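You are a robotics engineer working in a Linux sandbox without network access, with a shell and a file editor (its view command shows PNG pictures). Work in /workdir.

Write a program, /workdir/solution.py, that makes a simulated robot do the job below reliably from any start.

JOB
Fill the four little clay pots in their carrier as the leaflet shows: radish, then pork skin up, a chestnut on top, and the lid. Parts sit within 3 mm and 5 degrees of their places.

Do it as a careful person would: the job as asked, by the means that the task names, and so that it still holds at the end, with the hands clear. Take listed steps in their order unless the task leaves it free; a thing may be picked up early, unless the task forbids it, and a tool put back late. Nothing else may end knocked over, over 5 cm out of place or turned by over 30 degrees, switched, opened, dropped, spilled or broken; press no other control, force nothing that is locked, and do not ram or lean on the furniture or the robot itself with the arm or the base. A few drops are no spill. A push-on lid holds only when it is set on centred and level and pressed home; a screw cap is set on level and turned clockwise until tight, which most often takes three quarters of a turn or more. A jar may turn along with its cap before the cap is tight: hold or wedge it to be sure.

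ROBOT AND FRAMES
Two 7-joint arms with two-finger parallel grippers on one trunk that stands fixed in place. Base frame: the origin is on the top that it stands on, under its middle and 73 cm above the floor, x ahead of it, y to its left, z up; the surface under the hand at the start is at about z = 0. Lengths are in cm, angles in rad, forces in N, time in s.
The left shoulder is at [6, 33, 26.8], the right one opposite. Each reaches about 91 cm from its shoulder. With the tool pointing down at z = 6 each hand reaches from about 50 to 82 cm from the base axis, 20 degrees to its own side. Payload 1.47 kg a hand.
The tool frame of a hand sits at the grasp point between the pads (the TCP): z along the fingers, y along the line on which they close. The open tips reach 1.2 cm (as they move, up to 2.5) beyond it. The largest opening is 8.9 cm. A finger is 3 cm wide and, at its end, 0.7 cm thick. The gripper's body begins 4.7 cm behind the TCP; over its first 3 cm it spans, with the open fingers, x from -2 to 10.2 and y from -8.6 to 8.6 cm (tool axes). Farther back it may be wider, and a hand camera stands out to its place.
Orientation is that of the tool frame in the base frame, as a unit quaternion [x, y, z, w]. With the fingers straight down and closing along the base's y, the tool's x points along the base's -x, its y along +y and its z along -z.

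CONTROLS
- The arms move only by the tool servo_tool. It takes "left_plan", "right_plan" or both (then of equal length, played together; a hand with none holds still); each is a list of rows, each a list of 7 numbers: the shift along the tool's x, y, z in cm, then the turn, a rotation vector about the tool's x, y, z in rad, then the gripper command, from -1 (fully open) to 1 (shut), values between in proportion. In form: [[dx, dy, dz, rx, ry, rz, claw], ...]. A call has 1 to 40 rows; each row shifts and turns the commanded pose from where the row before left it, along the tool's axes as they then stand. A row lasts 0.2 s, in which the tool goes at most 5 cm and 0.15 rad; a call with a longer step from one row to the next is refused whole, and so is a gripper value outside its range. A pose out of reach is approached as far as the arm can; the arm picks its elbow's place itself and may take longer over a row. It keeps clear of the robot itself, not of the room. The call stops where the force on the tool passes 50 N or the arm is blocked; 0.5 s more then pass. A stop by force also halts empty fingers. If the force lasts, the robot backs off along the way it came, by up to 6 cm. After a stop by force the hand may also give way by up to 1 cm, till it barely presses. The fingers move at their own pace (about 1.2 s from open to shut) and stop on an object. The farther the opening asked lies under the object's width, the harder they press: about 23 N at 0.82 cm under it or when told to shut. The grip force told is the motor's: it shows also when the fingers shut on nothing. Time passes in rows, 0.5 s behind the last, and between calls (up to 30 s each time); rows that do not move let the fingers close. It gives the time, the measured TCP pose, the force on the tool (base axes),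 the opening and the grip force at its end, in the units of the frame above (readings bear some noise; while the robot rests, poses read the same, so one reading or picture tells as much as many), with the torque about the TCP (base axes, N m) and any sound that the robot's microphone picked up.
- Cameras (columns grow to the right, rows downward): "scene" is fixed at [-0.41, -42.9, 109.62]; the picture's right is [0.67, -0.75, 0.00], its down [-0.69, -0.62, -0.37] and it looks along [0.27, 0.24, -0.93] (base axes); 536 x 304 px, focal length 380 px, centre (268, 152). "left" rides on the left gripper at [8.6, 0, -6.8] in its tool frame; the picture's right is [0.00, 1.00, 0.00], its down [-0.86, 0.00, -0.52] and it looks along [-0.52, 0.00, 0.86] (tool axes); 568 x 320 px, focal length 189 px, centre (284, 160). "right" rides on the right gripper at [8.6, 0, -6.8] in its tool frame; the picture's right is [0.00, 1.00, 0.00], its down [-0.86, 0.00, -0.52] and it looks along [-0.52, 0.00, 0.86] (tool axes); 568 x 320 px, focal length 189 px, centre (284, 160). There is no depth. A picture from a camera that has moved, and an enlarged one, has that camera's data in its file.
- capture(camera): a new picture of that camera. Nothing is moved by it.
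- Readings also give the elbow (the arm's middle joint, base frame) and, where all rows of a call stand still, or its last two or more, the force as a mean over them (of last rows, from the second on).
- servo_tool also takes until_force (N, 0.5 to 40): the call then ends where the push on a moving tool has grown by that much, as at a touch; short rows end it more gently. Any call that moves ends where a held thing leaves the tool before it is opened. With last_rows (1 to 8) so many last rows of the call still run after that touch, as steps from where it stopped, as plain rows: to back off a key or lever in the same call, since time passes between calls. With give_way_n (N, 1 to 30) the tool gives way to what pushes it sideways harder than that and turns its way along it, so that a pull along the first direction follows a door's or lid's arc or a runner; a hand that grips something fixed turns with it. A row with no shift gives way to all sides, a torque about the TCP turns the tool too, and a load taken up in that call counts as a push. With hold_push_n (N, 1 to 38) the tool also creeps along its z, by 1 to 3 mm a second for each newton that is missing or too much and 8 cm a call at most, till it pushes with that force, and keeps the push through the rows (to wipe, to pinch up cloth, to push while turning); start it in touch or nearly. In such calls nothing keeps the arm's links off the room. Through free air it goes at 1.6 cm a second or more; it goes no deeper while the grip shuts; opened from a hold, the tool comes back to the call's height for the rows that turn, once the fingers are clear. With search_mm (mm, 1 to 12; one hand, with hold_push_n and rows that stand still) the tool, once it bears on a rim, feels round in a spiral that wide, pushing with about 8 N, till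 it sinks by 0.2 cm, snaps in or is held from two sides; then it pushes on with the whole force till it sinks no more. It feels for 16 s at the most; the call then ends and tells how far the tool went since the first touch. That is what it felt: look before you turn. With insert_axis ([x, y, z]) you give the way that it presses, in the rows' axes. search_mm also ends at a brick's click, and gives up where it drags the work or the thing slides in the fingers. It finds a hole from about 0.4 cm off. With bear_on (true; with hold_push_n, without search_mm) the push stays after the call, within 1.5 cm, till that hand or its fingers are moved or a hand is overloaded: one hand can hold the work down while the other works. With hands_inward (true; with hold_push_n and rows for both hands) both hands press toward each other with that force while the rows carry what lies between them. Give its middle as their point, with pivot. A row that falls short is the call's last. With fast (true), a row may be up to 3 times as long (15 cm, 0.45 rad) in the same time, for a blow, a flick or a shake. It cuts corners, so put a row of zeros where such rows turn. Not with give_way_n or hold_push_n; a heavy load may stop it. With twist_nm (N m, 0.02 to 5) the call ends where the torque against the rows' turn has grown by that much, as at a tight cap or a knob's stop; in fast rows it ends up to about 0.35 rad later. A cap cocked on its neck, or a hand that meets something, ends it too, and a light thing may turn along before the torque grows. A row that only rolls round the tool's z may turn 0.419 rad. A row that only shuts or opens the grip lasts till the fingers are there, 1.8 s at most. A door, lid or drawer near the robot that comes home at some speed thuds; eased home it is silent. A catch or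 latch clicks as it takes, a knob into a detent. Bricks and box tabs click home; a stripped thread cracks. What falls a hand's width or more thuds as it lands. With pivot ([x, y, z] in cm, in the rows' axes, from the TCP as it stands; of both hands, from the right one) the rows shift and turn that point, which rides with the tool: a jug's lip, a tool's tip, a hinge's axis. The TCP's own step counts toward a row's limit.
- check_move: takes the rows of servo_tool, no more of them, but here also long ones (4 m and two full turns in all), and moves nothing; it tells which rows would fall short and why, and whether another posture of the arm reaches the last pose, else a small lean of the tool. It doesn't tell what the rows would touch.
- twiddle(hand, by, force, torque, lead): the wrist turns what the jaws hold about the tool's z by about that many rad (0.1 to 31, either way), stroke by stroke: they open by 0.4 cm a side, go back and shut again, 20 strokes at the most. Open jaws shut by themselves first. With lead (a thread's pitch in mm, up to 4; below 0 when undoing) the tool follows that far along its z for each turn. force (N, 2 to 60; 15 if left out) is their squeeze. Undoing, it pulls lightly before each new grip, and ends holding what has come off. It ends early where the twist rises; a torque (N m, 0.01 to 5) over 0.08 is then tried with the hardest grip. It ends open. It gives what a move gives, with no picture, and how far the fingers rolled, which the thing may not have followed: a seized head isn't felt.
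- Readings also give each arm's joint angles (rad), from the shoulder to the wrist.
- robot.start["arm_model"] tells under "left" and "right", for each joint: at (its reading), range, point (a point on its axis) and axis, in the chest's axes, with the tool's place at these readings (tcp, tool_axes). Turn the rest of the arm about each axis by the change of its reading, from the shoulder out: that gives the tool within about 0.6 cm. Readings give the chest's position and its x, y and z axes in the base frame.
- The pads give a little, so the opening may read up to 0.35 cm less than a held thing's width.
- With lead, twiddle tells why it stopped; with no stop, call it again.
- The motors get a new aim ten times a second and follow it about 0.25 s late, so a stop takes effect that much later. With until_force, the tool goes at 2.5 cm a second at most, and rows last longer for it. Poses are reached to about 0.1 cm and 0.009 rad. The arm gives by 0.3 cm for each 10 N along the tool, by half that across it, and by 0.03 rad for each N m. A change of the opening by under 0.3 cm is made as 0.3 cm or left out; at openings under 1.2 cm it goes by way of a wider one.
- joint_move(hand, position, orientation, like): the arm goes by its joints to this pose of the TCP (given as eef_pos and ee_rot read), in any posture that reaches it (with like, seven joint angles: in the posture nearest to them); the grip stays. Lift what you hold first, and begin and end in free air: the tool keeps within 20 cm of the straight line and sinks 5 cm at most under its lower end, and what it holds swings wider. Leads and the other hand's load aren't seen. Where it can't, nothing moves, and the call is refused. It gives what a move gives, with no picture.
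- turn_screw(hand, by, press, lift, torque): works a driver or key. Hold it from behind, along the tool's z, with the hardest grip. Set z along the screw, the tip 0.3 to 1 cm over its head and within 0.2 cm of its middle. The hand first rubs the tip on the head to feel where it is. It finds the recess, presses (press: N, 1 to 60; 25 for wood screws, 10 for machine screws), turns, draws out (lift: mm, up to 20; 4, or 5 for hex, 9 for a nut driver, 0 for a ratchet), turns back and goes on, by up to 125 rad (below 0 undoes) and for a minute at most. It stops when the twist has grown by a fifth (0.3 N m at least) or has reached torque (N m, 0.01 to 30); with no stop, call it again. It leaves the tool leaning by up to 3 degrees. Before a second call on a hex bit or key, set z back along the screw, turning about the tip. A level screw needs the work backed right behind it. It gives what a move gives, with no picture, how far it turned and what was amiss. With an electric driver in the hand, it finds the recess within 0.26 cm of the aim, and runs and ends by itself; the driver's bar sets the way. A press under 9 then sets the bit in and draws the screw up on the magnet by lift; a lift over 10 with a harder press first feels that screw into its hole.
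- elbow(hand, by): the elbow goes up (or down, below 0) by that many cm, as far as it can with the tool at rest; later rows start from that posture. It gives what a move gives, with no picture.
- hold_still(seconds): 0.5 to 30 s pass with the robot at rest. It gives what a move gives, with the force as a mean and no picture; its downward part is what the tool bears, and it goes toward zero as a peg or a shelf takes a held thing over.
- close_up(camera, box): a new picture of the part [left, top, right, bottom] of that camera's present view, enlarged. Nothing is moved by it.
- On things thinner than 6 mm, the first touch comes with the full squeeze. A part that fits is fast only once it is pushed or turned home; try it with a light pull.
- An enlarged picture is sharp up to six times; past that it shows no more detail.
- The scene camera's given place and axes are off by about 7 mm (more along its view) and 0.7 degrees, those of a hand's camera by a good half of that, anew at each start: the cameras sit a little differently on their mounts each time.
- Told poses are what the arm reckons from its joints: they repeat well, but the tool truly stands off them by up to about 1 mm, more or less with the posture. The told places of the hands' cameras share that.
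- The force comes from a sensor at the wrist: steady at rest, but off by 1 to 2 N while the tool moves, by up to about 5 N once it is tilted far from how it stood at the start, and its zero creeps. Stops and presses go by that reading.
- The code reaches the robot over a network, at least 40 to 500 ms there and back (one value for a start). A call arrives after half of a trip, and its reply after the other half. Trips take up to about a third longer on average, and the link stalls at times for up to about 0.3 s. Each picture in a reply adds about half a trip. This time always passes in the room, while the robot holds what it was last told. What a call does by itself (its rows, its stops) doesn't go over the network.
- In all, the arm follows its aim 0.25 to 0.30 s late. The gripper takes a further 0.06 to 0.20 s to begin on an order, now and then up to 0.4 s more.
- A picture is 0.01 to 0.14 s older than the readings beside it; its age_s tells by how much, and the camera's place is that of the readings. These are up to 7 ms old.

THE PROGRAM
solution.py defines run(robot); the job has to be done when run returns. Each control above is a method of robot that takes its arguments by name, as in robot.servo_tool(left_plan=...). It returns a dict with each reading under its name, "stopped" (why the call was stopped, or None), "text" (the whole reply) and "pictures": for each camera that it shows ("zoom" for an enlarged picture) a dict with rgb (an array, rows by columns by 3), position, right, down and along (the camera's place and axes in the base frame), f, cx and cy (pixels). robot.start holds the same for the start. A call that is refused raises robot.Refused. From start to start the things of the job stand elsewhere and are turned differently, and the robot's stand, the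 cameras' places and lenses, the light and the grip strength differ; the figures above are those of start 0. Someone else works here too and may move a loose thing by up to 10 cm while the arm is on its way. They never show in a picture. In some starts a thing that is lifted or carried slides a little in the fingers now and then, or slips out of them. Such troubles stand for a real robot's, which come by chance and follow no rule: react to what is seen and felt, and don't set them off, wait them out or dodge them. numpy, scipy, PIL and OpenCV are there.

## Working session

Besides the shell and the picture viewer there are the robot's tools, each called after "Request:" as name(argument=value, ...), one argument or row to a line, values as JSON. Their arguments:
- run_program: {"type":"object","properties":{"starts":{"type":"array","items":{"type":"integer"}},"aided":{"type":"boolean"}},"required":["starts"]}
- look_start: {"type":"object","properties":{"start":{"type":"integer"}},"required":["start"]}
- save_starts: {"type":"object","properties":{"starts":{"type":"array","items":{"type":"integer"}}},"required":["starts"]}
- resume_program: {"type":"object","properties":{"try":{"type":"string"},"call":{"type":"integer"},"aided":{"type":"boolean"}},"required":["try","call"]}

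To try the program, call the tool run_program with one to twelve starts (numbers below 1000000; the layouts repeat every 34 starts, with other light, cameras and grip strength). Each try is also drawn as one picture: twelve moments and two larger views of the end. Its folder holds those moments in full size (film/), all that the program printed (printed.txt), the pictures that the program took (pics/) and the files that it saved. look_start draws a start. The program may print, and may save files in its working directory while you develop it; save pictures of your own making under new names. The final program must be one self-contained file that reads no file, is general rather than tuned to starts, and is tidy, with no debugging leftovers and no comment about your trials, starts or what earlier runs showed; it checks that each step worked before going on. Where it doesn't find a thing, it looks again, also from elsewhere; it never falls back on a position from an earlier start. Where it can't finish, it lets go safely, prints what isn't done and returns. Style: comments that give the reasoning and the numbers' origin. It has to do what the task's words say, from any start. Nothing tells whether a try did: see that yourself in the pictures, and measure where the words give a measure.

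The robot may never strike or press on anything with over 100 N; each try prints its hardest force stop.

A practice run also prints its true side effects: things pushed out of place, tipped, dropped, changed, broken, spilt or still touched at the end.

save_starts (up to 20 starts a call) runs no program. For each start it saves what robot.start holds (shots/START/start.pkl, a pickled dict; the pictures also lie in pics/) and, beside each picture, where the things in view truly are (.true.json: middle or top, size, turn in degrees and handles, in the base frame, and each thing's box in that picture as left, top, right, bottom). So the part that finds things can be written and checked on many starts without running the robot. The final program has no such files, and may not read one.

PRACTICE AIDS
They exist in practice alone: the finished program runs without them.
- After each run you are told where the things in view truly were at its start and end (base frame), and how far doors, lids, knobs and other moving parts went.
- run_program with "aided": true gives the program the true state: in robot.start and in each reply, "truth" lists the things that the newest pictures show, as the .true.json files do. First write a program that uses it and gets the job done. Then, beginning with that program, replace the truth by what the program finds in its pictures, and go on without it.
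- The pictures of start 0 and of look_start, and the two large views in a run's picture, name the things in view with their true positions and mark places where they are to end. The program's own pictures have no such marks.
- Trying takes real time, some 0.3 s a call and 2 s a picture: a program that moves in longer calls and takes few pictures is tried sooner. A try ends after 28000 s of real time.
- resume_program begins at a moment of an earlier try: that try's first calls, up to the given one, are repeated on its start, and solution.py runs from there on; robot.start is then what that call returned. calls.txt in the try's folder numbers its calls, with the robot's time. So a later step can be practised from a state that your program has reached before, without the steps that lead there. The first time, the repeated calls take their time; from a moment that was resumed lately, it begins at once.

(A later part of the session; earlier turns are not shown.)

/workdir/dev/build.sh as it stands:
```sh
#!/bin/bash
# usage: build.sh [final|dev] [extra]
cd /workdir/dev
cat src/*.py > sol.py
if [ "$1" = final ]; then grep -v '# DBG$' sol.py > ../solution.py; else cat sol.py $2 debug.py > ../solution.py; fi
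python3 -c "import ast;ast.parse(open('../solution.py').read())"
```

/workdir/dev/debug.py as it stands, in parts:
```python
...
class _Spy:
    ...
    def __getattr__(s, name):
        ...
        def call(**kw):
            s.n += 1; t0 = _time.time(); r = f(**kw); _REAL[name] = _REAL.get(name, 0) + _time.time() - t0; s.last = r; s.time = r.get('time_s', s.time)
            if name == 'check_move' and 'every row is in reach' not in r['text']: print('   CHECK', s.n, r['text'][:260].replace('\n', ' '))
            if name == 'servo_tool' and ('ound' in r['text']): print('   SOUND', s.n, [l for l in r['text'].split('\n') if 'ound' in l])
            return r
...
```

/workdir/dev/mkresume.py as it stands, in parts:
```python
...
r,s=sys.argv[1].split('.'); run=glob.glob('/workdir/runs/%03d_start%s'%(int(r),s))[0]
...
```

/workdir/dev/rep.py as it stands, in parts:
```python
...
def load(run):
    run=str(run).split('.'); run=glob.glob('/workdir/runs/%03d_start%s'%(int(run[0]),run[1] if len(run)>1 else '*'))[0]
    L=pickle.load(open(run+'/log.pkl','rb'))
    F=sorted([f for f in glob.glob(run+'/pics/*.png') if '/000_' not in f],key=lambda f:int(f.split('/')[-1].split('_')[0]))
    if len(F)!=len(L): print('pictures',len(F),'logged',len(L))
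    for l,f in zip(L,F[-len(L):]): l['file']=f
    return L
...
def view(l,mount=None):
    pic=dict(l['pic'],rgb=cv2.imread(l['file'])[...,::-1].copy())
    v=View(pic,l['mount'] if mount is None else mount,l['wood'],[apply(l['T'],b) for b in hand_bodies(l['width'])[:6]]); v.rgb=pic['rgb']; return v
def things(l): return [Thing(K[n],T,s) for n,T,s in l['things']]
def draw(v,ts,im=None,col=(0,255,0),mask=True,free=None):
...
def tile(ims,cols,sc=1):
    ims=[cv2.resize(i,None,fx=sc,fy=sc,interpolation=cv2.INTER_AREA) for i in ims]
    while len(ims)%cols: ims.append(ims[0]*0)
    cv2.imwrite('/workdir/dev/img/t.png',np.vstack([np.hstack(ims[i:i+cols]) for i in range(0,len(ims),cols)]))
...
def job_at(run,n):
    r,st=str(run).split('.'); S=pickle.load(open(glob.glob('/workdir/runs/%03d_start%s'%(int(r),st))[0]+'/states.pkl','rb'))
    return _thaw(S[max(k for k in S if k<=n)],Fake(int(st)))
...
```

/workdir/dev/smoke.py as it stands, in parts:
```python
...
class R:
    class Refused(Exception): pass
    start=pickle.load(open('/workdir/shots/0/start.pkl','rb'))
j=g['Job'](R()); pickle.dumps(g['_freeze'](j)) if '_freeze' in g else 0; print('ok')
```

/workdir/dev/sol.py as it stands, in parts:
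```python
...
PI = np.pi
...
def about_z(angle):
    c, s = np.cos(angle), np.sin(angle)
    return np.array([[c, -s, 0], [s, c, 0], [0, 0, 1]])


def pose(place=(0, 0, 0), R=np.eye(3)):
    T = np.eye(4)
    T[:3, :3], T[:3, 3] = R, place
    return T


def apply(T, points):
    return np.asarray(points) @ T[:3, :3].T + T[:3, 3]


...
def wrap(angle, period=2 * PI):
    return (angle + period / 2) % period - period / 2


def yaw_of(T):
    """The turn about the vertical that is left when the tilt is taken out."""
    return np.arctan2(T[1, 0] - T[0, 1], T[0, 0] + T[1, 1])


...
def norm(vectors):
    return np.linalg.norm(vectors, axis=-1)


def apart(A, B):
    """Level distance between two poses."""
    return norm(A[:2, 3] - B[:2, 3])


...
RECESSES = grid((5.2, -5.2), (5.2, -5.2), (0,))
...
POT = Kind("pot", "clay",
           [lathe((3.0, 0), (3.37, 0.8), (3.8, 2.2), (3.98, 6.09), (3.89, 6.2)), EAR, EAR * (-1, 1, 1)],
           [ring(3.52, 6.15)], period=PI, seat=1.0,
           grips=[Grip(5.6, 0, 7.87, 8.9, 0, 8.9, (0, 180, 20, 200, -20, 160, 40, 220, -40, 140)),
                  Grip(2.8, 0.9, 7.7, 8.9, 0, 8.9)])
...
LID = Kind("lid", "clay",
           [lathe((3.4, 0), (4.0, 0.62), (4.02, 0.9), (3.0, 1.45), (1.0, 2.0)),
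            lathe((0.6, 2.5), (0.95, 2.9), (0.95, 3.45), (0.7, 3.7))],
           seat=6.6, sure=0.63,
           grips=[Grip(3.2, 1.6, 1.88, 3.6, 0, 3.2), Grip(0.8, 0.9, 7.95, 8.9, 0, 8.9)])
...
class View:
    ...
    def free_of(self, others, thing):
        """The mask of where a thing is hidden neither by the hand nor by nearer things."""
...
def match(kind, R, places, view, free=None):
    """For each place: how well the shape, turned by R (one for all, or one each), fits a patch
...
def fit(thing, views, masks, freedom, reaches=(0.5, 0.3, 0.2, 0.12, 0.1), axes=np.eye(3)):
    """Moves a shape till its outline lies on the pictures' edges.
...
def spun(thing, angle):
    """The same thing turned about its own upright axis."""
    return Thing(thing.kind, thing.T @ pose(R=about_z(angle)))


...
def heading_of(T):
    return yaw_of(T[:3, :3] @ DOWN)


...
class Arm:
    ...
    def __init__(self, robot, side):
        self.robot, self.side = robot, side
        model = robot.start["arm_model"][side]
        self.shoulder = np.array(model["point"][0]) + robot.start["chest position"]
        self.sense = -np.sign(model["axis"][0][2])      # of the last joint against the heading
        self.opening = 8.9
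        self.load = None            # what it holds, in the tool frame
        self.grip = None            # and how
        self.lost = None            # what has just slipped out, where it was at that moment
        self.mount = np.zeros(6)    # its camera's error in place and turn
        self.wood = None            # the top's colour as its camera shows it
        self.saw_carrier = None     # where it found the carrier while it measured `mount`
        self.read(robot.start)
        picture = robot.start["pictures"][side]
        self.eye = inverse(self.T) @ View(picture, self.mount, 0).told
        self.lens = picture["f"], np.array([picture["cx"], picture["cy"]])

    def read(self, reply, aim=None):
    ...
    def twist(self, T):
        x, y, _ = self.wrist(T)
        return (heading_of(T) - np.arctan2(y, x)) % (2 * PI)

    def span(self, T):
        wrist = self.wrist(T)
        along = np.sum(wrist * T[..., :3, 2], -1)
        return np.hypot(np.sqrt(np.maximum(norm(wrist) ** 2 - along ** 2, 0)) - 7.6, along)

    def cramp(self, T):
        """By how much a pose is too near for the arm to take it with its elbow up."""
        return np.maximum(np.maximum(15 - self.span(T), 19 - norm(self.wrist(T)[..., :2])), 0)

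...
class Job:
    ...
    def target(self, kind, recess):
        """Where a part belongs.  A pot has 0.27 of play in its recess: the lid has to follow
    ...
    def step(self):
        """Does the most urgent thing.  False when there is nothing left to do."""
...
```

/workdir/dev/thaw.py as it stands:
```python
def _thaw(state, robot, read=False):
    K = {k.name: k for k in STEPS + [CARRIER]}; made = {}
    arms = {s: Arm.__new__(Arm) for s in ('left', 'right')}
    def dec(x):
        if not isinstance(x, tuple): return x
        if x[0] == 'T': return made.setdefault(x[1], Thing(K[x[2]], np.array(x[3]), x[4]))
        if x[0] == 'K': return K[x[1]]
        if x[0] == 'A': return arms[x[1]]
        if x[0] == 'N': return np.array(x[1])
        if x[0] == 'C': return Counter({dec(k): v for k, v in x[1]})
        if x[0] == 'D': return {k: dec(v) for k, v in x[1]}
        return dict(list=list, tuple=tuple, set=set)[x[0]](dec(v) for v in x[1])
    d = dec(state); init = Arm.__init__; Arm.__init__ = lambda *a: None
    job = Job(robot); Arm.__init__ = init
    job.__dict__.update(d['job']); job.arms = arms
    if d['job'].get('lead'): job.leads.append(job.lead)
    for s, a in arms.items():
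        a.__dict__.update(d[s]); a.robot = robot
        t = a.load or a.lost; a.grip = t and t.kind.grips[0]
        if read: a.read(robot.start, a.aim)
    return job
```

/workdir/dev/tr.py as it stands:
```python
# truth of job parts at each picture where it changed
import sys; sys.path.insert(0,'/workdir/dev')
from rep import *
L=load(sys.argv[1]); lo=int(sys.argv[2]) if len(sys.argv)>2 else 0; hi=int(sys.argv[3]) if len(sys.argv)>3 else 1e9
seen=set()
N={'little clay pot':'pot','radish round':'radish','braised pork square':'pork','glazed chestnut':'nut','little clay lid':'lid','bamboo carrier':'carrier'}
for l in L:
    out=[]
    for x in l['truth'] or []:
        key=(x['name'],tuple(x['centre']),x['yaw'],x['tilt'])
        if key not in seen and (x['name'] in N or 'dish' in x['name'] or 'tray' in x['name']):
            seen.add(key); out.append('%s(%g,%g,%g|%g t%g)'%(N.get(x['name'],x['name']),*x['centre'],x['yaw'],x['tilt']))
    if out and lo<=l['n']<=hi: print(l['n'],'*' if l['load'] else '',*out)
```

```bash
cd /workdir/dev; sed -n '/== pork/,/SETBACK 425/p' ../runs/040_start63/log.txt | grep -v "^   match\|held \|stays\|^raw\|   pic\|   now" | cut -c1-140 | head -32; echo; sed -n '/== pot 1[01]/,/== pot 1[7-9]/p' ../runs/040_start60/log.txt | cut -c1-170 | head -40; grep "^pot pot(19.[0-9]*,-24" ../runs/040_start60/log.txt
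```

```text
== pork 288 393.5
aside left 1.2 [-2.5  1.   2.   1.7 -0.9  1.9  0.1]
aside left 2.2 [-1.6 -0.1 -0.6  1.8 -0.1  1.4 -0.6]
pot pot(21.47,-25.34,1.07|-85 t0 s0.89) pot(21.52,-25.36,1.08|-85 t0 s0.91)
examine pork(43.00,-17.58,0.48|-85 t0 s0.97) pork(42.81,-17.46,0.57|-85 t0 s0.84)
   skin 0.15 match 0.89 floor 0.09
SETBACK 308 Trying again: found no way to take the pork
== pork 308 429.8
aside right -1.2 [-0.4 -0.1 -0.8  1.8 -0.1  1.4  1.5]
aside right -2.2 [-1.6 -0.1 -0.6  1.8 -0.1  1.4  1.5]
examine pork(42.81,-17.46,0.48|-85 t0 s0.84) pork(42.84,-17.47,0.52|-85 t0 s0.83)
   skin 0.20 match 0.92 floor 0.04
gripped pork 3.33 4.8 at [ 42.79 -17.49   3.92]
touch False [-0.01 -0.04  0.02]
pot pot(21.58,-25.42,1.08|-85 t0 s0.89) pot(21.58,-25.37,1.05|-85 t0 s0.93)
placed pork(21.55,-25.38,3.10|-83 t0 s0.86) shift 0.10 yaw 1.6 
== pork 340 484.8
aside left 1.2 [-2.5  1.   2.   1.7 -0.9  1.9  0.5]
aside left 2.2 [-1.6 -0.1 -0.6  1.8 -0.1  1.4 -0.2]
pot pot(20.46,-14.84,1.07|-85 t0 s0.90) pot(20.43,-14.87,1.10|-85 t0 s0.93)
examine pork(43.00,-24.08,0.48|-85 t0 s0.99) pork(42.75,-24.01,0.54|-95 t0 s0.82)
   skin 0.10 match 0.85 floor 0.06
SETBACK 360 Trying again: found no way to take the pork
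== pork 360 526.8
aside right -1.2 [-0.5 -0.1 -0.6  1.8 -0.1  1.4 -2.1]
aside right -2.2 [-1.6 -0.1 -0.6  1.8 -0.1  1.4 -2.1]
examine pork(42.75,-24.01,0.48|-95 t0 s0.90) pork(42.84,-24.10,0.46|-95 t0 s0.78)
   skin 0.07 match 0.88 floor -0.02
gripped pork 3.33 4.6 at [ 42.91 -23.3    3.12]
aside pork(42.84,-24.10,0.48|-95 t0 s0.78) pitch 0.00 [30.          3.36042461  0.        ]
search pork(30.00,3.42,0.00|-85 t0 s0.95) pork(29.96,3.29,-0.04|-178 t1 s0.81) 216
closer pork(29.95,3.31,-0.04|-178 t1 s0.79) 324

== pot 111 198.9
stays 0.88
examine pot(31.50,1.11,0.00|-87 t0 s0.71) pot(31.47,0.69,0.09|0 t0 s0.86)
   match 0.86 floor 0.09
gripped pot 7.88 27.7 at [31.49  0.69  5.61]
held pot [ 0.14  0.04 -0.17] score 0.64
stays 0.71
touch True [-0.03  0.08  1.09]
SETBACK 129 Trying again: the pot met something on its way down
Held up: the left arm did not get there (None)
   CHECK 132 left hand would fall short: row 2, 3, 4, 5, 6, 7, 8, 9 (row 2: the arm would meet the other arm; short by 2.1 cm and 0.052 rad; another posture of the arm re
   CHECK 133 left hand would fall short: row 2, 3, 4, 5, 6, 7, 8, 9 (row 2: the arm would meet the other arm; short by 2.2 cm and 0.035 rad; another posture of the arm re
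   CHECK 134 left hand would fall short: row 2, 3, 4, 5, 6, 7, 8, 9 (row 2: the arm would meet the other arm; short by 2.2 cm and 0.035 rad; another posture of the arm re
   CHECK 135 left hand would fall short: row 2, 3, 4, 5, 6, 7, 8, 9 (row 2: the arm would meet the other arm; short by 2.1 cm and 0.07 rad; another posture of the arm rea
   CHECK 136 left hand would fall short: row 2, 3, 4, 5, 6, 7, 8, 9 (row 2: the arm would meet the other arm; short by 2.2 cm and 0.052 rad; another posture of the arm re
   CHECK 137 left hand would fall short: row 2, 3, 4, 5, 6, 7, 8, 9 (row 2: the arm would meet the other arm; short by 2.2 cm and 0.105 rad; another posture of the arm re
   CHECK 138 left hand would fall short: row 2, 3, 4, 5, 6, 7, 8, 9 (row 2: the arm would meet the other arm; short by 2.2 cm and 0.07 rad; another posture of the arm rea
   pic 141 elbow [32. 18. 27.]
stays 0.77
carrier anew carrier(24.20,-19.28,-0.02|-87 t0 s0.83) moved 0.03
placed pot(19.32,-24.79,1.06|-84 t0 s0.86) shift 0.07 yaw 2.7 
== pot 154 260.0
stays 0.76
examine pot(11.00,11.11,0.00|-87 t0 s0.84) pot(10.32,10.90,0.09|77 t0 s0.89)
   match 0.85 floor 0.09
detour 1
gripped pot 7.88 28.2 at [10.33 10.9   5.61]
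held pot [ 0.03  0.02 -0.12] score 0.77
stays 0.83
touch True [-0.03 -0.03 -0.03]
placed pot(28.98,-13.71,1.06|-87 t0 s0.86) shift 0.13 yaw 0.2 
== pot 182 311.8
pot pot(19.32,-24.79,1.06|-84 t0 s0.86) pot(19.25,-24.73,1.07|-84 t0 s0.90)
pot pot(19.26,-24.69,1.07|-84 t0 s0.86) pot(19.26,-24.76,1.09|-84 t0 s0.88)
pot pot(19.26,-24.76,1.09|-84 t0 s0.86) pot(19.30,-24.74,1.08|-84 t0 s0.92)
pot pot(19.30,-24.74,1.08|-84 t0 s0.86) pot(19.26,-24.75,1.09|-84 t0 s0.92)
```

```bash
cd /workdir/dev; sed -n '125,133p' ../runs/040_start60/calls.txt | cut -c1-330; python3 tr.py 40.60 115 160 | cut -c1-200; python3 - <<'EOF'
import pickle,numpy as np
s=pickle.load(open('/workdir/shots/0/start.pkl','rb')); print(np.round(s['arm_model']['left']['range'],2).tolist())
from rep import *
j=job_at('40.39',1051); a=j.arm; print(a.side,np.round(a.T,2),a.span(a.T),a.cramp(a.T),a.twist(a.T),j.doubt)
EOF
tail -12 ../runs/040_start39/calls.txt | cut -c1-250
```

```text
125 221.1 s close_up
126 222.2 s check_move
127 227.9 s servo_tool
128 228.3 s capture
129 232.4 s servo_tool
130 234.0 s servo_tool
131 235.7 s servo_tool
132 236.2 s check_move
133 236.6 s check_move
125  pot(31.5,0.6,3.1|0 t0)
128 * pot(19.2,-24.7,5.5|-84 t0)
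141  pot(19.3,-24.8,4.1|-84 t0)
[[-3.05, 3.05], [-2.02, 2.06], [-3.05, 3.05], [-0.05, 3.16], [-3.05, 3.05], [-1.66, 3.11], [-3.05, 3.05]]
right [[ 0.83  0.5   0.26 35.5 ]
 [ 0.48 -0.87  0.15 37.5 ]
 [ 0.3   0.   -0.95  6.41]
 [ 0.    0.    0.    1.  ]] 63.310278881295275 0.0 2.424885298304342 False
1040 1473.5 s servo_tool
1041 1473.5 s capture
1042 1475.2 s elbow
1043 1475.3 s check_move
1044 1478.9 s servo_tool
1045 1479.0 s capture
1046 1479.3 s check_move
1047 1482.9 s servo_tool
1048 1482.9 s close_up
1049 1483.1 s check_move
1050 1484.7 s servo_tool
1051 1484.7 s close_up
```

```bash
cd /workdir/dev; python3 - <<'EOF'
from rep import *
L=load('40.60')
for l in L:
    if 120<=l['n']<=142:
        print(l['n'],np.round(l['T'][:3,3],2),'head',np.degrees(heading_of(l['T'])).round(1),'tilt',np.degrees(np.arccos(-l['T'][2,2])).round(1), l['load'] and (np.round((l['T']@l['load'][1])[:3,3],2),np.degrees(yaw_of(l['T']@l['load'][1])).round(1)), [ (x['centre'],x['yaw'],x['tilt']) for x in l['truth'] or [] if 'pot' in x['name'] and x['centre'][1]<-20 and x['centre'][0]<25])
j=job_at('40.60',129)
for a in j.arms.values(): print(a.side,np.round(a.T[:3,3],2),a.joints,a.elbow, a.span(a.T))
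print(np.round(j.target(POT,2)[:3,3],2),np.round(j.target(POT,3)[:3,3],2))
EOF
ls ../runs/040_start60/film | head -20
```

```text
120 [31.53  0.99 10.88] head 90.2 tilt 0.1 None []
125 [31.49  0.69  5.61] head 160.1 tilt 0.1 None []
128 [ 19.22 -24.65   9.12] head 73.3 tilt 0.4 (array([ 19.24, -24.65,   3.51]), np.float64(-86.7)) [([19.2, -24.7, 5.5], -84.0, 0)]
141 [ 26.24 -18.05  28.76] head 29.6 tilt 17.0 None [([19.3, -24.8, 4.1], -84.0, 0)]
left [ 19.24 -24.67   7.7 ] [ 0.773  0.709  0.707  1.674 -0.546  0.963 -0.18 ] [19.4  15.09 46.4 ] 51.80007869877158
right [-20.55 -69.29  34.02] [-2.124 -0.099 -0.075  1.829 -0.007  1.414  1.873] [  4.5  -34.79  56.5 ] 49.14446757820448
[ 29.09 -13.78   1.  ] [ 18.71 -14.35   1.  ]
00_0s.png
01_38s.png
02_85s.png
03_144s.png
04_204s.png
05_285s.png
06_402s.png
07_556s.png
08_723s.png
09_891s.png
10_1043s.png
11_1183s.png
```

```bash
cd /workdir/dev; cat mkresume.py thaw.py exp_go.py; python3 - <<'EOF'
s=open('/workdir/dev/debug.py').read()
s=s.replace("            if name == 'servo_tool' and ('ound'","            if name == 'servo_tool' and r['stopped']: print('   STOP', s.n, r['stopped'][:150], r['left_force'], r['right_force'])\n            if name == 'servo_tool' and ('ound'")
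open('/workdir/dev/debug.py','w').write(s)
EOF
cat > exp_one.py <<'EOF'
def _exp(job):
    for i in range(2):
        try: job.step()
        except Setback as e: print('SETBACK', e, job.robot.last['text'][:700])
EOF
```

```text
# mkresume.py RUN.START CALL exp.py -> solution.py that restores the job's state at the last step at or before CALL
import sys,pickle,subprocess,glob
r,s=sys.argv[1].split('.'); run=glob.glob('/workdir/runs/%03d_start%s'%(int(r),s))[0]
S=pickle.load(open(run+'/states.pkl','rb')); n=max(k for k in S if k<=int(sys.argv[2]))
src=open('/workdir/dev/thaw.py').read()+'''
_STATE = %r
def run(robot):
    robot.n = %d; job = _thaw(_STATE, robot, True)
    experiment(job)
'''%(S[n],n)
open('/workdir/dev/_res.py','w').write(src+open(sys.argv[3]).read())
subprocess.run(['/workdir/dev/build.sh','dev','/workdir/dev/_res.py'])
print('resume',run.split('/')[-1],'at call',n)
def _thaw(state, robot, read=False):
    K = {k.name: k for k in STEPS + [CARRIER]}; made = {}
    arms = {s: Arm.__new__(Arm) for s in ('left', 'right')}
    def dec(x):
        if not isinstance(x, tuple): return x
        if x[0] == 'T': return made.setdefault(x[1], Thing(K[x[2]], np.array(x[3]), x[4]))
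        if x[0] == 'K': return K[x[1]]
        if x[0] == 'A': return arms[x[1]]
        if x[0] == 'N': return np.array(x[1])
        if x[0] == 'C': return Counter({dec(k): v for k, v in x[1]})
        if x[0] == 'D': return {k: dec(v) for k, v in x[1]}
        return dict(list=list, tuple=tuple, set=set)[x[0]](dec(v) for v in x[1])
    d = dec(state); init = Arm.__init__; Arm.__init__ = lambda *a: None
    job = Job(robot); Arm.__init__ = init
    job.__dict__.update(d['job']); job.arms = arms
    if d['job'].get('lead'): job.leads.append(job.lead)
    for s, a in arms.items():
        a.__dict__.update(d[s]); a.robot = robot
        t = a.load or a.lost; a.grip = t and t.kind.grips[0]
        if read: a.read(robot.start, a.aim)
    return job
def experiment(job):
    job.work(); job.leave(); job.report()
```

```bash
cd /workdir/dev; sed -i 's/^def _exp/def experiment/' exp_one.py; sed -i "s/range(2)/range(1)/" exp_one.py; python3 mkresume.py 40.60 120 exp_one.py
```

```text
resume 040_start60 at call 111
```

Request:
resume_program(
  try="040_start60",
  call=111,
  aided=true,
)

```text
start 60: the program ran to its end; ended at 233 s after 18 calls; force stops 0; side effects: lp pot2 is still touched; picture: runs/041_start60/film.png
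truly, at the start (base frame, cm): bamboo carrier middle [24.2, -19.2, 1.0], turned -87.0 degrees; little clay pot middle [15.3, -1.5, 3.1], turned -10.0 degrees; radish round middle [43.0, 13.3, 1.3], turned -90.0 degrees; braised pork square middle [44.3, -19.6, 1.8], turned -86.0 degrees; glazed chestnut middle [29.9, -57.6, 1.4], turned -87.0 degrees; little clay lid middle [17.6, -36.8, 1.9], turned -103.0 degrees; little clay pot middle [10.3, 10.9, 3.1], turned 77.0 degrees; radish round middle [43.0, 6.1, 1.3], turned -90.0 degrees; braised pork square middle [44.3, -26.2, 1.8], turned -96.0 degrees; glazed chestnut middle [35.8, -57.3, 1.4], turned -37.0 degrees; little clay lid middle [17.5, -50.4, 1.9], turned -20.0 degrees; little clay pot middle [31.5, 0.7, 3.1], turned 0.0 degrees; radish round middle [43.0, -1.1, 1.3], turned -90.0 degrees; braised pork square middle [44.3, -32.8, 1.8], turned -88.0 degrees; glazed chestnut middle [41.8, -56.8, 1.4], turned 13.0 degrees; little clay lid middle [17.6, -68.5, 1.9], turned 147.0 degrees
truly, at the end (base frame, cm): bamboo carrier middle [24.2, -19.2, 1.0], turned -87.0 degrees; little clay pot middle [29.7, -24.2, 4.1], turned -87.0 degrees; braised pork square middle [44.3, -19.6, 1.8], turned -86.0 degrees; glazed chestnut middle [29.9, -57.6, 1.4], turned -87.0 degrees; little clay lid middle [17.6, -36.8, 1.9], turned -103.0 degrees; little clay pot middle [10.3, 10.9, 3.1], turned 77.0 degrees; braised pork square middle [44.3, -26.2, 1.8], turned -96.0 degrees; glazed chestnut middle [35.8, -57.3, 1.4], turned -37.0 degrees; little clay lid middle [17.5, -50.4, 1.9], turned -20.0 degrees; little clay pot middle [19.3, -24.8, 4.1], turned -84.0 degrees; radish round middle [43.0, -1.1, 1.3], turned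 -90.0 degrees; braised pork square middle [44.3, -32.8, 1.8], turned -88.0 degrees; glazed chestnut middle [41.8, -56.8, 1.4], turned 13.0 degrees; little clay lid middle [17.6, -68.5, 1.9], turned 147.0 degrees; little clay pot middle [29.8, 14.4, 3.1], turned -48.0 degrees; radish round middle [43.0, -8.3, 1.3], turned -90.0 degrees
chest axe | real 31 s
```

```bash
cd /workdir/dev; cut -c1-420 ../runs/041_start60/log.txt | head -30; python3 rep.py 40.60 2 1 125 128
```

```text
== pot 111 0
stays 0.89
examine pot(31.50,1.11,0.00|-87 t0 s0.71) pot(31.48,0.70,0.08|0 t0 s0.89)
   match 0.87 floor 0.08
gripped pot 7.85 27.3 at [31.48  0.67  5.55]
held pot [ 0.09  0.04 -0.17] score 0.62
stays 0.72
   STOP 129 stopped in row 16 (left hand): the force on the tool changed by as much as was asked; the commanded pose now lies on the row's line, as far along as t [-0.5, -0.2, -2.0] [-0.5, 0.1, -0.3]
touch True [-0.01  0.03  1.09]
SETBACK the pot met something on its way down time_s: 232.3
left_eef_pos: [19.27, -24.7, 7.64]
left_ee_rot: [-0.597, 0.802, -0.004, 0.003]
left_force: [-0.5, -0.2, -2.0]
left_moment: [0.04, -0.07, 0.0]
left_width: 7.85
left_finger_force: 26.4
left_joint angles: [0.775, 0.71, 0.705, 1.672, -0.552, 0.963, -0.176]
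left_elbow: [19.38, 15.1, 46.41]
right_eef_pos: [-20.55, -69.26, 34.04]
right_ee_rot: [0.448, 0.894, 0.0, 0.001]
right_force: [-0.5, 0.1, -0.3]
right_moment: [-0.01, -0.07, 0.0]
right_width: 8.87
right_finger_force: 0.1
right_joint angles: [-2.121, -0.099, -0.077, 1.829, -0.007, 1.412, 1.873]
right_elbow: [4.5, -34.71, 56.5]
left joints allow a turn about the tool's z of: [0.0, -4.014]
chest position: [-0.0, 0.0, 26.81]
chest axe
real {'check_move': 3, 'servo_tool': 21, 'capture': 3, 'close_up': 3} cpu 2
```

View /workdir/runs/041_start60/film.png

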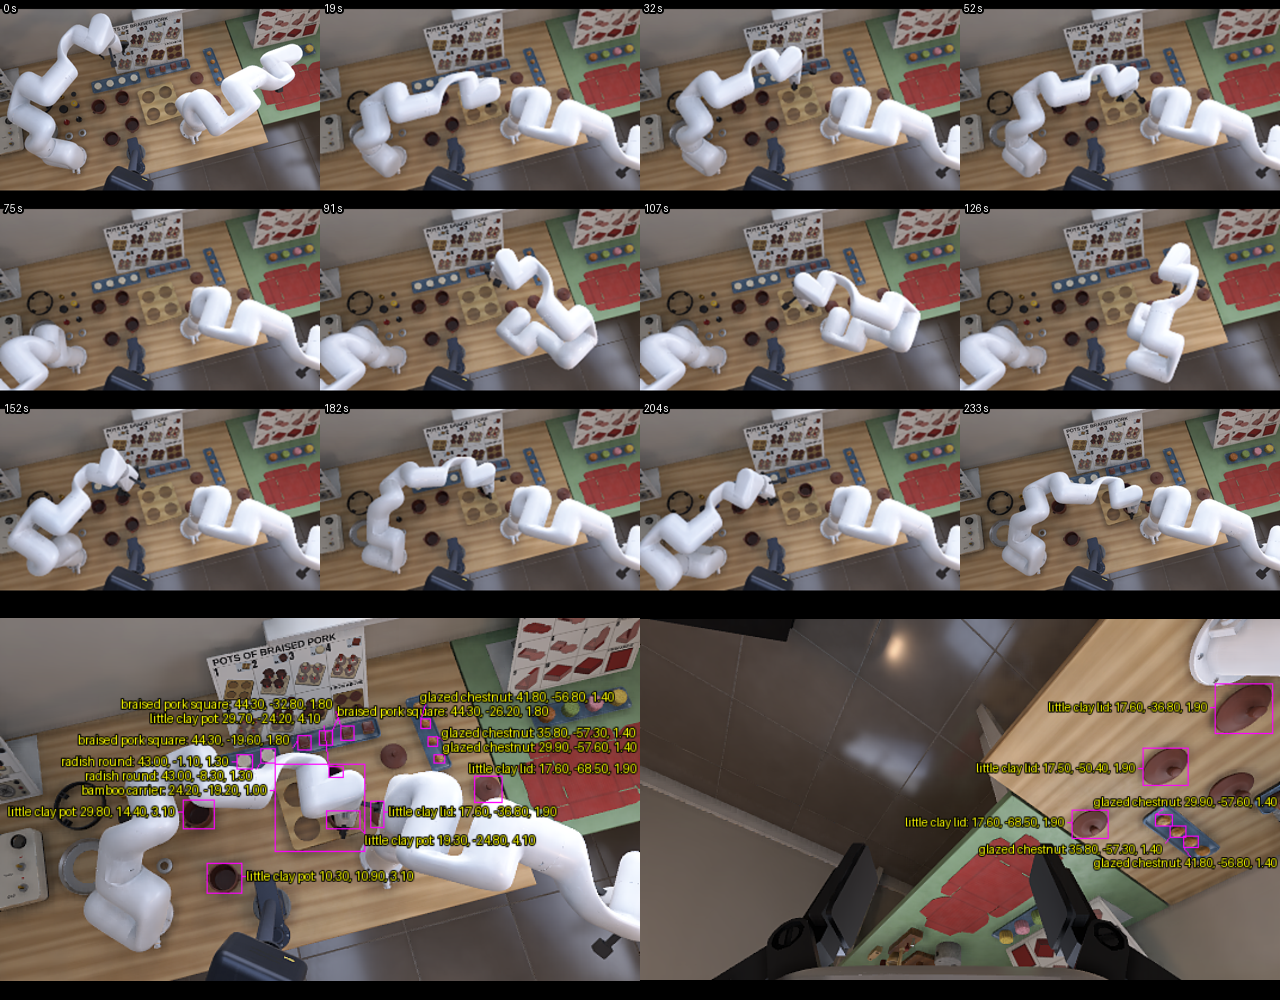

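```bash
cd /workdir/dev; cat > t11.py <<'EOF'
from rep import *
import collections
R=collections.defaultdict(list)
for st in (37,43,60,61,63,64,67):
    L=load('40.%d'%st)
    for i,l in enumerate(L[1:],1):
        if l['point'] is None or l['load']: continue
        ts=things(l); pots=[t for t in ts if t.kind is POT and t.T[2,3]>0.8 and norm(t.T[:2,3]-l['point'][:2])<0.6]
        if not pots: continue
        pot=pots[0]; lid=[t for t in ts if t.kind is LID and apart(t.T,pot.T)<1]
        tr=[x for x in l['truth'] if 'pot' in x['name'] and norm(np.array(x['centre'][:2])-pot.T[:2,3])<1]
        if not tr: continue
        if lid:
            if L[i-1]['point'] is None or L[i-1]['load'] or norm(L[i-1]['point']-l['point'])>0.01: continue
            vs=[view(L[i-1]),view(l)]
        elif abs(l['point'][2]-6.2)<0.3: vs=[view(l)]
        else: continue
        for d in (0.08,):
            p=fit(spun(pot,d),vs,[v.free_of(ts,pot) for v in vs],(1,1,0.1,0.004,0.004,0.1))
            R[bool(lid)].append((np.degrees(wrap(yaw_of(p.T)-np.radians(tr[0]['yaw']),PI)),norm(p.T[:2,3]-tr[0]['centre'][:2]),p.score,p.extent))
for k,v in R.items():
    v=np.array(v); print('lid' if k else 'open',len(v))
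    for j,n in enumerate(('yaw','shift','score','extent')): print('  ',n,np.round(np.percentile(v[:,j],[0,5,25,50,75,95,100]),2))
EOF
python3 t11.py
```

```text
open 107
   yaw [-0.54 -0.49 -0.36 -0.06  0.4   0.51  0.56]
   shift [0.01 0.02 0.05 0.08 0.11 0.16 0.21]
   score [0.83 0.85 0.89 0.91 0.93 0.95 0.96]
   extent [179.  181.3 198.  200.  201.  202.  202. ]
lid 22
   yaw [-0.85 -0.84 -0.37 -0.17  0.34  0.81  1.27]
   shift [0.01 0.01 0.03 0.08 0.11 0.2  0.2 ]
   score [0.69 0.71 0.76 0.82 0.87 0.88 0.91]
   extent [ 51.    53.35  68.25  89.5   92.   106.85 113.  ]
```

```bash
cd /workdir/dev; head -c 600 ../shots/0/pics/000_scene.true.json; echo; cat > t12.py <<'EOF'
from rep import *
import collections
R=[];ims=[]
for st in (37,43,60,61,63,64,67):
    L=load('40.%d'%st); car=[x for l in L for x in l['truth'] or [] if 'carrier' in x['name']][-1]
    C=pose((*car['centre'][:2],0),about_z(np.radians(car['yaw'])))
    for i,l in enumerate(L[1:],1):
        if l['point'] is None or l['load'] or abs(l['point'][2]-6.2)>0.3: continue
        ts=things(l); pots=[t for t in ts if t.kind is POT and t.T[2,3]>0.8 and norm(t.T[:2,3]-l['point'][:2])<0.6]
        if not pots: continue
        pot=pots[0]
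        tr=[x for x in l['truth'] if 'pot' in x['name'] and norm(np.array(x['centre'][:2])-pot.T[:2,3])<1]
        if not tr: continue
        v=view(l); p=fit(pot,[v],[v.free_of(ts,pot)],(1,1,0.1,0.004,0.004,0.1)); c0=ts[0]
        c=fit(c0,[v],[v.free_of(ts,c0)],(0.3,0.3,0.01,0.001,0.001,0.001),(0.3,0.2,0.12,0.1))
        k=norm(apply(c0.T,RECESSES)-pot.T[:3,3]).argmin()
        true=np.array(tr[0]['centre'][:2])-apply(C,RECESSES[k])[:2]
        R.append([st,k,l['side']=='left',*(p.T[:2,3]-tr[0]['centre'][:2]),*(p.T[:2,3]-apply(c0.T,RECESSES[k])[:2]-true),*(p.T[:2,3]-apply(c.T,RECESSES[k])[:2]-true),c.score,c.extent,*true])
        if st==63 and len(ims)<6 and i%2: ims.append(draw(v,[c],free=v.free_of(ts,c0)))
R=np.array(R); np.save('t12.npy',R); tile(ims,2,1)
for n,j in (('abs',3),('vs arm carrier',5),('vs local carrier',7),('true off',11)):
    e=R[:,j:j+2]; g=np.array([e[(R[:,0]==a)&(R[:,1]==b)].mean(0) for a,b in R[:,:2]])
    print(n,'mean',e.mean(0).round(3),'rms/axis',np.sqrt((e**2).mean()).round(3),'within recess',np.sqrt(((e-g)**2).mean()).round(3),'max',norm(e).max().round(2))
print(np.percentile(R[:,9],[0,25,50,100]),np.percentile(R[:,10],[0,25,50,100]))
EOF
python3 t12.py
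```

```text
{"time_s": 0.0, "things": [{"name": "bamboo carrier", "centre": [30.2, -19.1, 1.0], "size": [21.2, 21.2, 2.0], "yaw": -93.0, "tilt": 0, "foot_top_z": [0.0, 2.0], "box": [236, 119, 322, 197]}, {"name": "little clay pot", "centre": [18.1, 0.3, 3.1], "size": [9.4, 7.9, 6.2], "yaw": -44.0, "tilt": 0, "foot_top_z": [0.0, 6.2], "box": [182, 133, 214, 163]}, {"name": "radish round", "centre": [48.0, 13.3, 1.3], "size": [4.2, 4.2, 1.5], "yaw": -90.0, "tilt": 0, "foot_top_z": [0.5, 2.0], "box": [235, 59, 242, 72]}, {"name": "braised pork square", "centre": [49.0, -22.6, 1.8], "size": [3.4, 3.4, 2.6], "
abs mean [0.012 0.025] rms/axis 0.067 within recess 0.042 max 0.21
vs arm carrier mean [0.012 0.031] rms/axis 0.061 within recess 0.023 max 0.14
vs local carrier mean [0.013 0.014] rms/axis 0.059 within recess 0.016 max 0.17
true off mean [ 0.023 -0.051] rms/axis 0.104 within recess 0.012 max 0.24
[0.52217955 0.80605682 0.84693019 0.9502443 ] [30.  37.5 45.  69. ]
```

View /workdir/dev/img/t.png

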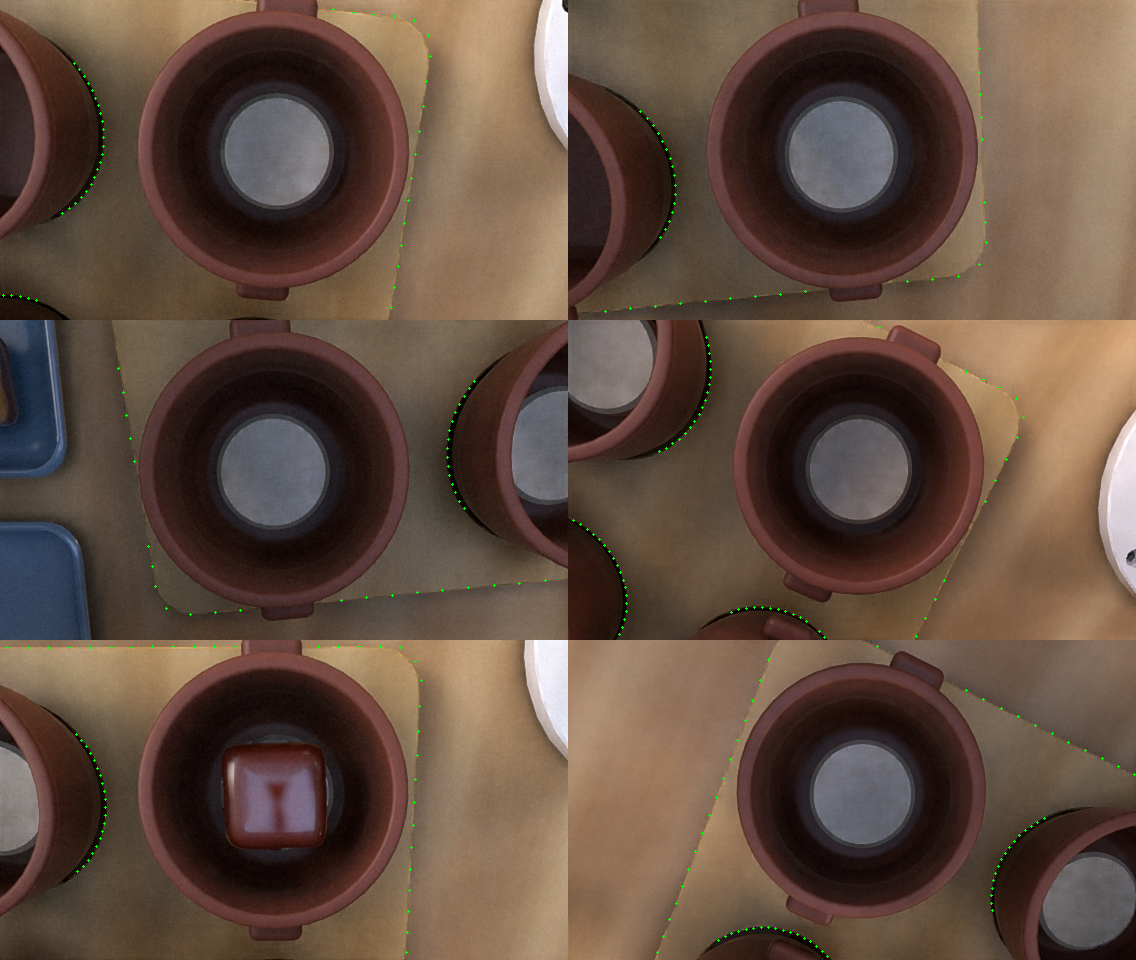

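```bash
cd /workdir/dev; python3 - <<'EOF'
import glob,re,collections,numpy as np
D=collections.defaultdict(list);C=collections.defaultdict(list)
for f in sorted(glob.glob('/workdir/runs/0[34][0-9]_*/log.txt')):
    if int(f.split('/')[-2][:3]) not in (30,31,40): continue
    prev=None
    for a in open(f).read().split('\n'):
        m=re.match(r'placed (\w+)\(.*shift ([\d.]+) yaw ([\d.]+) ?(\w*)',a)
        if m:
            (C if prev==m[1] else D)[m[1]].append((float(m[2]),float(m[3])))
            if m[1]=='pork' and m[4]: print(f.split('/')[-2],a)
            prev=m[1] if m[4] else None
for nm,X in (('first',D),('corrected',C)):
  for k,v in X.items():
    v=np.array(v); print(nm,k,len(v),'shift',np.round(np.percentile(v[:,0],[25,50,75,90,97]),2),'yaw',np.round(np.percentile(v[:,1],[25,50,75,90,97]),1))
EOF
```

```text
031_start29 placed pork(20.69,-14.72,3.10|-85 t0 s0.82) shift 0.21 yaw 0.3 CORRECT
031_start29 placed pork(21.10,-25.20,3.10|-85 t0 s0.65) shift 0.51 yaw 0.5 CORRECT
first pot 111 shift [0.07 0.1  0.13 0.16 0.2 ] yaw [0.1 0.2 0.4 0.6 1.9]
first radish 104 shift [0.08 0.12 0.19 0.25 0.32] yaw [0. 0. 0. 0. 0.]
first pork 101 shift [0.08 0.1  0.12 0.15 0.19] yaw [0.7 1.  1.2 1.5 1.7]
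first chestnut 94 shift [0.08 0.12 0.16 0.19 0.27] yaw [1.  1.8 2.5 3.3 3.7]
first lid 88 shift [0.04 0.06 0.09 0.11 0.14] yaw [0. 0. 0. 0. 0.]
corrected pot 4 shift [0.06 0.1  0.15 0.17 0.18] yaw [0.3 0.5 1.1 1.8 2.1]
corrected radish 28 shift [0.13 0.16 0.17 0.2  0.23] yaw [0. 0. 0. 0. 0.]
corrected chestnut 19 shift [0.08 0.12 0.15 0.19 0.2 ] yaw [0.5 1.2 2.  2.5 3.3]
corrected pork 2 shift [0.1  0.13 0.16 0.17 0.18] yaw [0.4 0.4 0.5 0.5 0.5]
```

```bash
cd /workdir/dev; grep -n -A3 "placed pork.*CORRECT" ../runs/031_start29/log.txt | grep placed | cut -c1-100; python3 tr.py 31.29 300 560 2>/dev/null| grep -E "radish\((2[01]|3[01])|pork\((2[01]|3[01])" | cut -c1-150; for f in ../runs/03[01]_*/log.txt ../runs/040*/log.txt; do grep -E "^placed radish|^pot " $f | grep -A2 CORRECT | grep -v "^--" | awk -F'[(,)]' '/placed/{split($0,a,"shift "); printf "%s,%s s%s%s", $2,$3,substr(a[2],1,4), (/CORRECT/?" -> ":"\n")} /^pot/{printf "[pot %s,%s] ",$6,$7}'; done
```

```text
117:placed pork(20.69,-14.72,3.10|-85 t0 s0.82) shift 0.21 yaw 0.3 CORRECT
120-placed pork(20.55,-14.86,3.10|-84 t0 s0.80) shift 0.08 yaw 0.5 
130:placed pork(21.10,-25.20,3.10|-85 t0 s0.65) shift 0.51 yaw 0.5 CORRECT
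300 * radish(31.8,-24.3,9.7|-120 t0)
307  pot(31.9,-24.2,4.1|95 t0) radish(31.8,-24.3,2.4|-122 t0)
325 * radish(30.9,-13.9,9.7|-124 t0)
332  radish(31.1,-13.9,2.4|-124 t0) pot(30.9,-13.9,4.1|-86 t0)
343  radish(31,-14,2.4|-124 t0)
367 * pork(20.5,-14.6,10.2|-85 t0)
374  pork(20.6,-14.7,4.4|-85 t0)
385  pork(20.4,-14.9,4.4|-86 t0) radish(20.5,-15,2.4|-119 t0)
402 * pork(21.5,-25.2,10.3|-85 t0)
409  pork(21.7,-25.2,4.4|-85 t0)
440 * pork(30.9,-13.9,10.2|-85 t0)
447  pork(30.9,-13.9,4.4|-85 t0)
35.09,-26.06 s0.21 -> [pot 35.01,-25.88] 35.09,-26.06 s0.19
24.05,-16.07 s0.25 -> [pot 24.21,-16.04] 24.14,-16.05 s0.16
25.69,-26.01 s0.21 -> [pot 25.79,-26.03] 25.75,-26.18 s0.16
24.90,-24.71 s0.30 -> [pot 25.14,-24.77] 24.99,-24.72 s0.21 -> [pot 25.16,-24.80] 25.16,-24.76 s0.07
35.02,-13.99 s0.40 -> [pot 35.30,-14.13] 35.31,-14.19 s0.12
36.93,-14.75 s0.28 -> [pot 36.73,-14.61] 36.90,-14.73 s0.25 -> [pot 36.71,-14.59] 36.89,-14.74 s0.23 -> [pot 36.71,-14.61] 36.85,-14.76 s0.20 -> [pot 36.67,-14.60] 36.77,-14.74 s0.17
31.10,-4.62 s0.30 -> [pot 30.90,-4.58] 31.01,-4.54 s0.20 -> [pot 30.87,-4.57] 30.89,-4.53 s0.09
26.87,-15.12 s0.23 -> [pot 26.94,-15.18] 26.94,-15.21 s0.13
26.86,-4.94 s0.21 -> [pot 26.93,-4.95] 26.91,-4.90 s0.15
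37.12,-4.74 s0.36 -> [pot 37.43,-4.73] 37.42,-4.89 s0.16
29.89,-9.17 s0.20 -> [pot 29.96,-9.27] 30.07,-9.41 s0.17
20.37,-14.64 s0.23 -> [pot 20.44,-14.74] 20.51,-14.81 s0.10
31.04,-13.82 s0.20 -> [pot 30.87,-13.73] 30.93,-13.85 s0.13
25.25,-24.82 s0.21 -> [pot 25.32,-25.04] 25.35,-25.18 s0.18
22.79,-16.04 s0.28 -> [pot 22.95,-16.01] 23.04,-16.13 s0.15
33.96,-25.66 s0.22 -> [pot 34.02,-25.77] 34.10,-25.87 s0.13
33.26,-15.31 s0.22 -> [pot 33.39,-15.38] 33.45,-15.41 s0.07
27.07,-16.85 s0.32 -> [pot 26.91,-16.85] 26.82,-16.92 s0.12
37.41,-16.80 s0.25 -> [pot 37.34,-16.89] 37.31,-16.87 s0.16
26.94,-6.34 s0.27 -> [pot 26.91,-6.44] 26.84,-6.54 s0.14
37.18,-6.14 s0.30 -> [pot 37.17,-6.28] 37.17,-6.42 s0.14
25.99,-15.11 s0.22 -> [pot 25.97,-15.15] 25.79,-15.15 s0.17
35.61,-3.95 s0.41 -> [pot 35.33,-3.91] 35.17,-3.96 s0.17
```

```bash
cd /workdir/dev; python3 - <<'EOF'
import glob,re,collections,numpy as np
D=collections.defaultdict(list)
for f in sorted(glob.glob('/workdir/runs/040_*/log.txt')):
    kind=None;t=None
    for a in open(f).read().split('\n'):
        m=re.match(r'gripped (\w+)',a)
        if m: kind=m[1]
        m=re.match(r'touch (True|False) \[(.*)\]',a)
        if m: D[kind].append([float(x) for x in m[2].split()])
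for k,v in D.items():
    v=np.array(v); print(k,len(v),np.round(np.percentile(np.hypot(v[:,0],v[:,1]),[25,50,75,90,100]),2),np.round(np.percentile(v[:,2],[0,25,50,75,100]),2))
EOF
```

```text
pot 32 [0.03 0.05 0.08 0.11 0.14] [-0.03  0.01  0.02  0.03  1.09]
radish 32 [0.03 0.05 0.06 0.09 0.12] [-0.05  0.04  0.09  0.13  0.22]
pork 32 [0.03 0.04 0.05 0.07 0.1 ] [-0.04  0.01  0.05  0.08  0.21]
chestnut 39 [0.03 0.04 0.07 0.09 0.15] [-0.03  0.02  0.05  0.09  0.23]
lid 28 [0.03 0.07 0.09 0.1  0.13] [-0.04 -0.01  0.    0.02  0.73]
```

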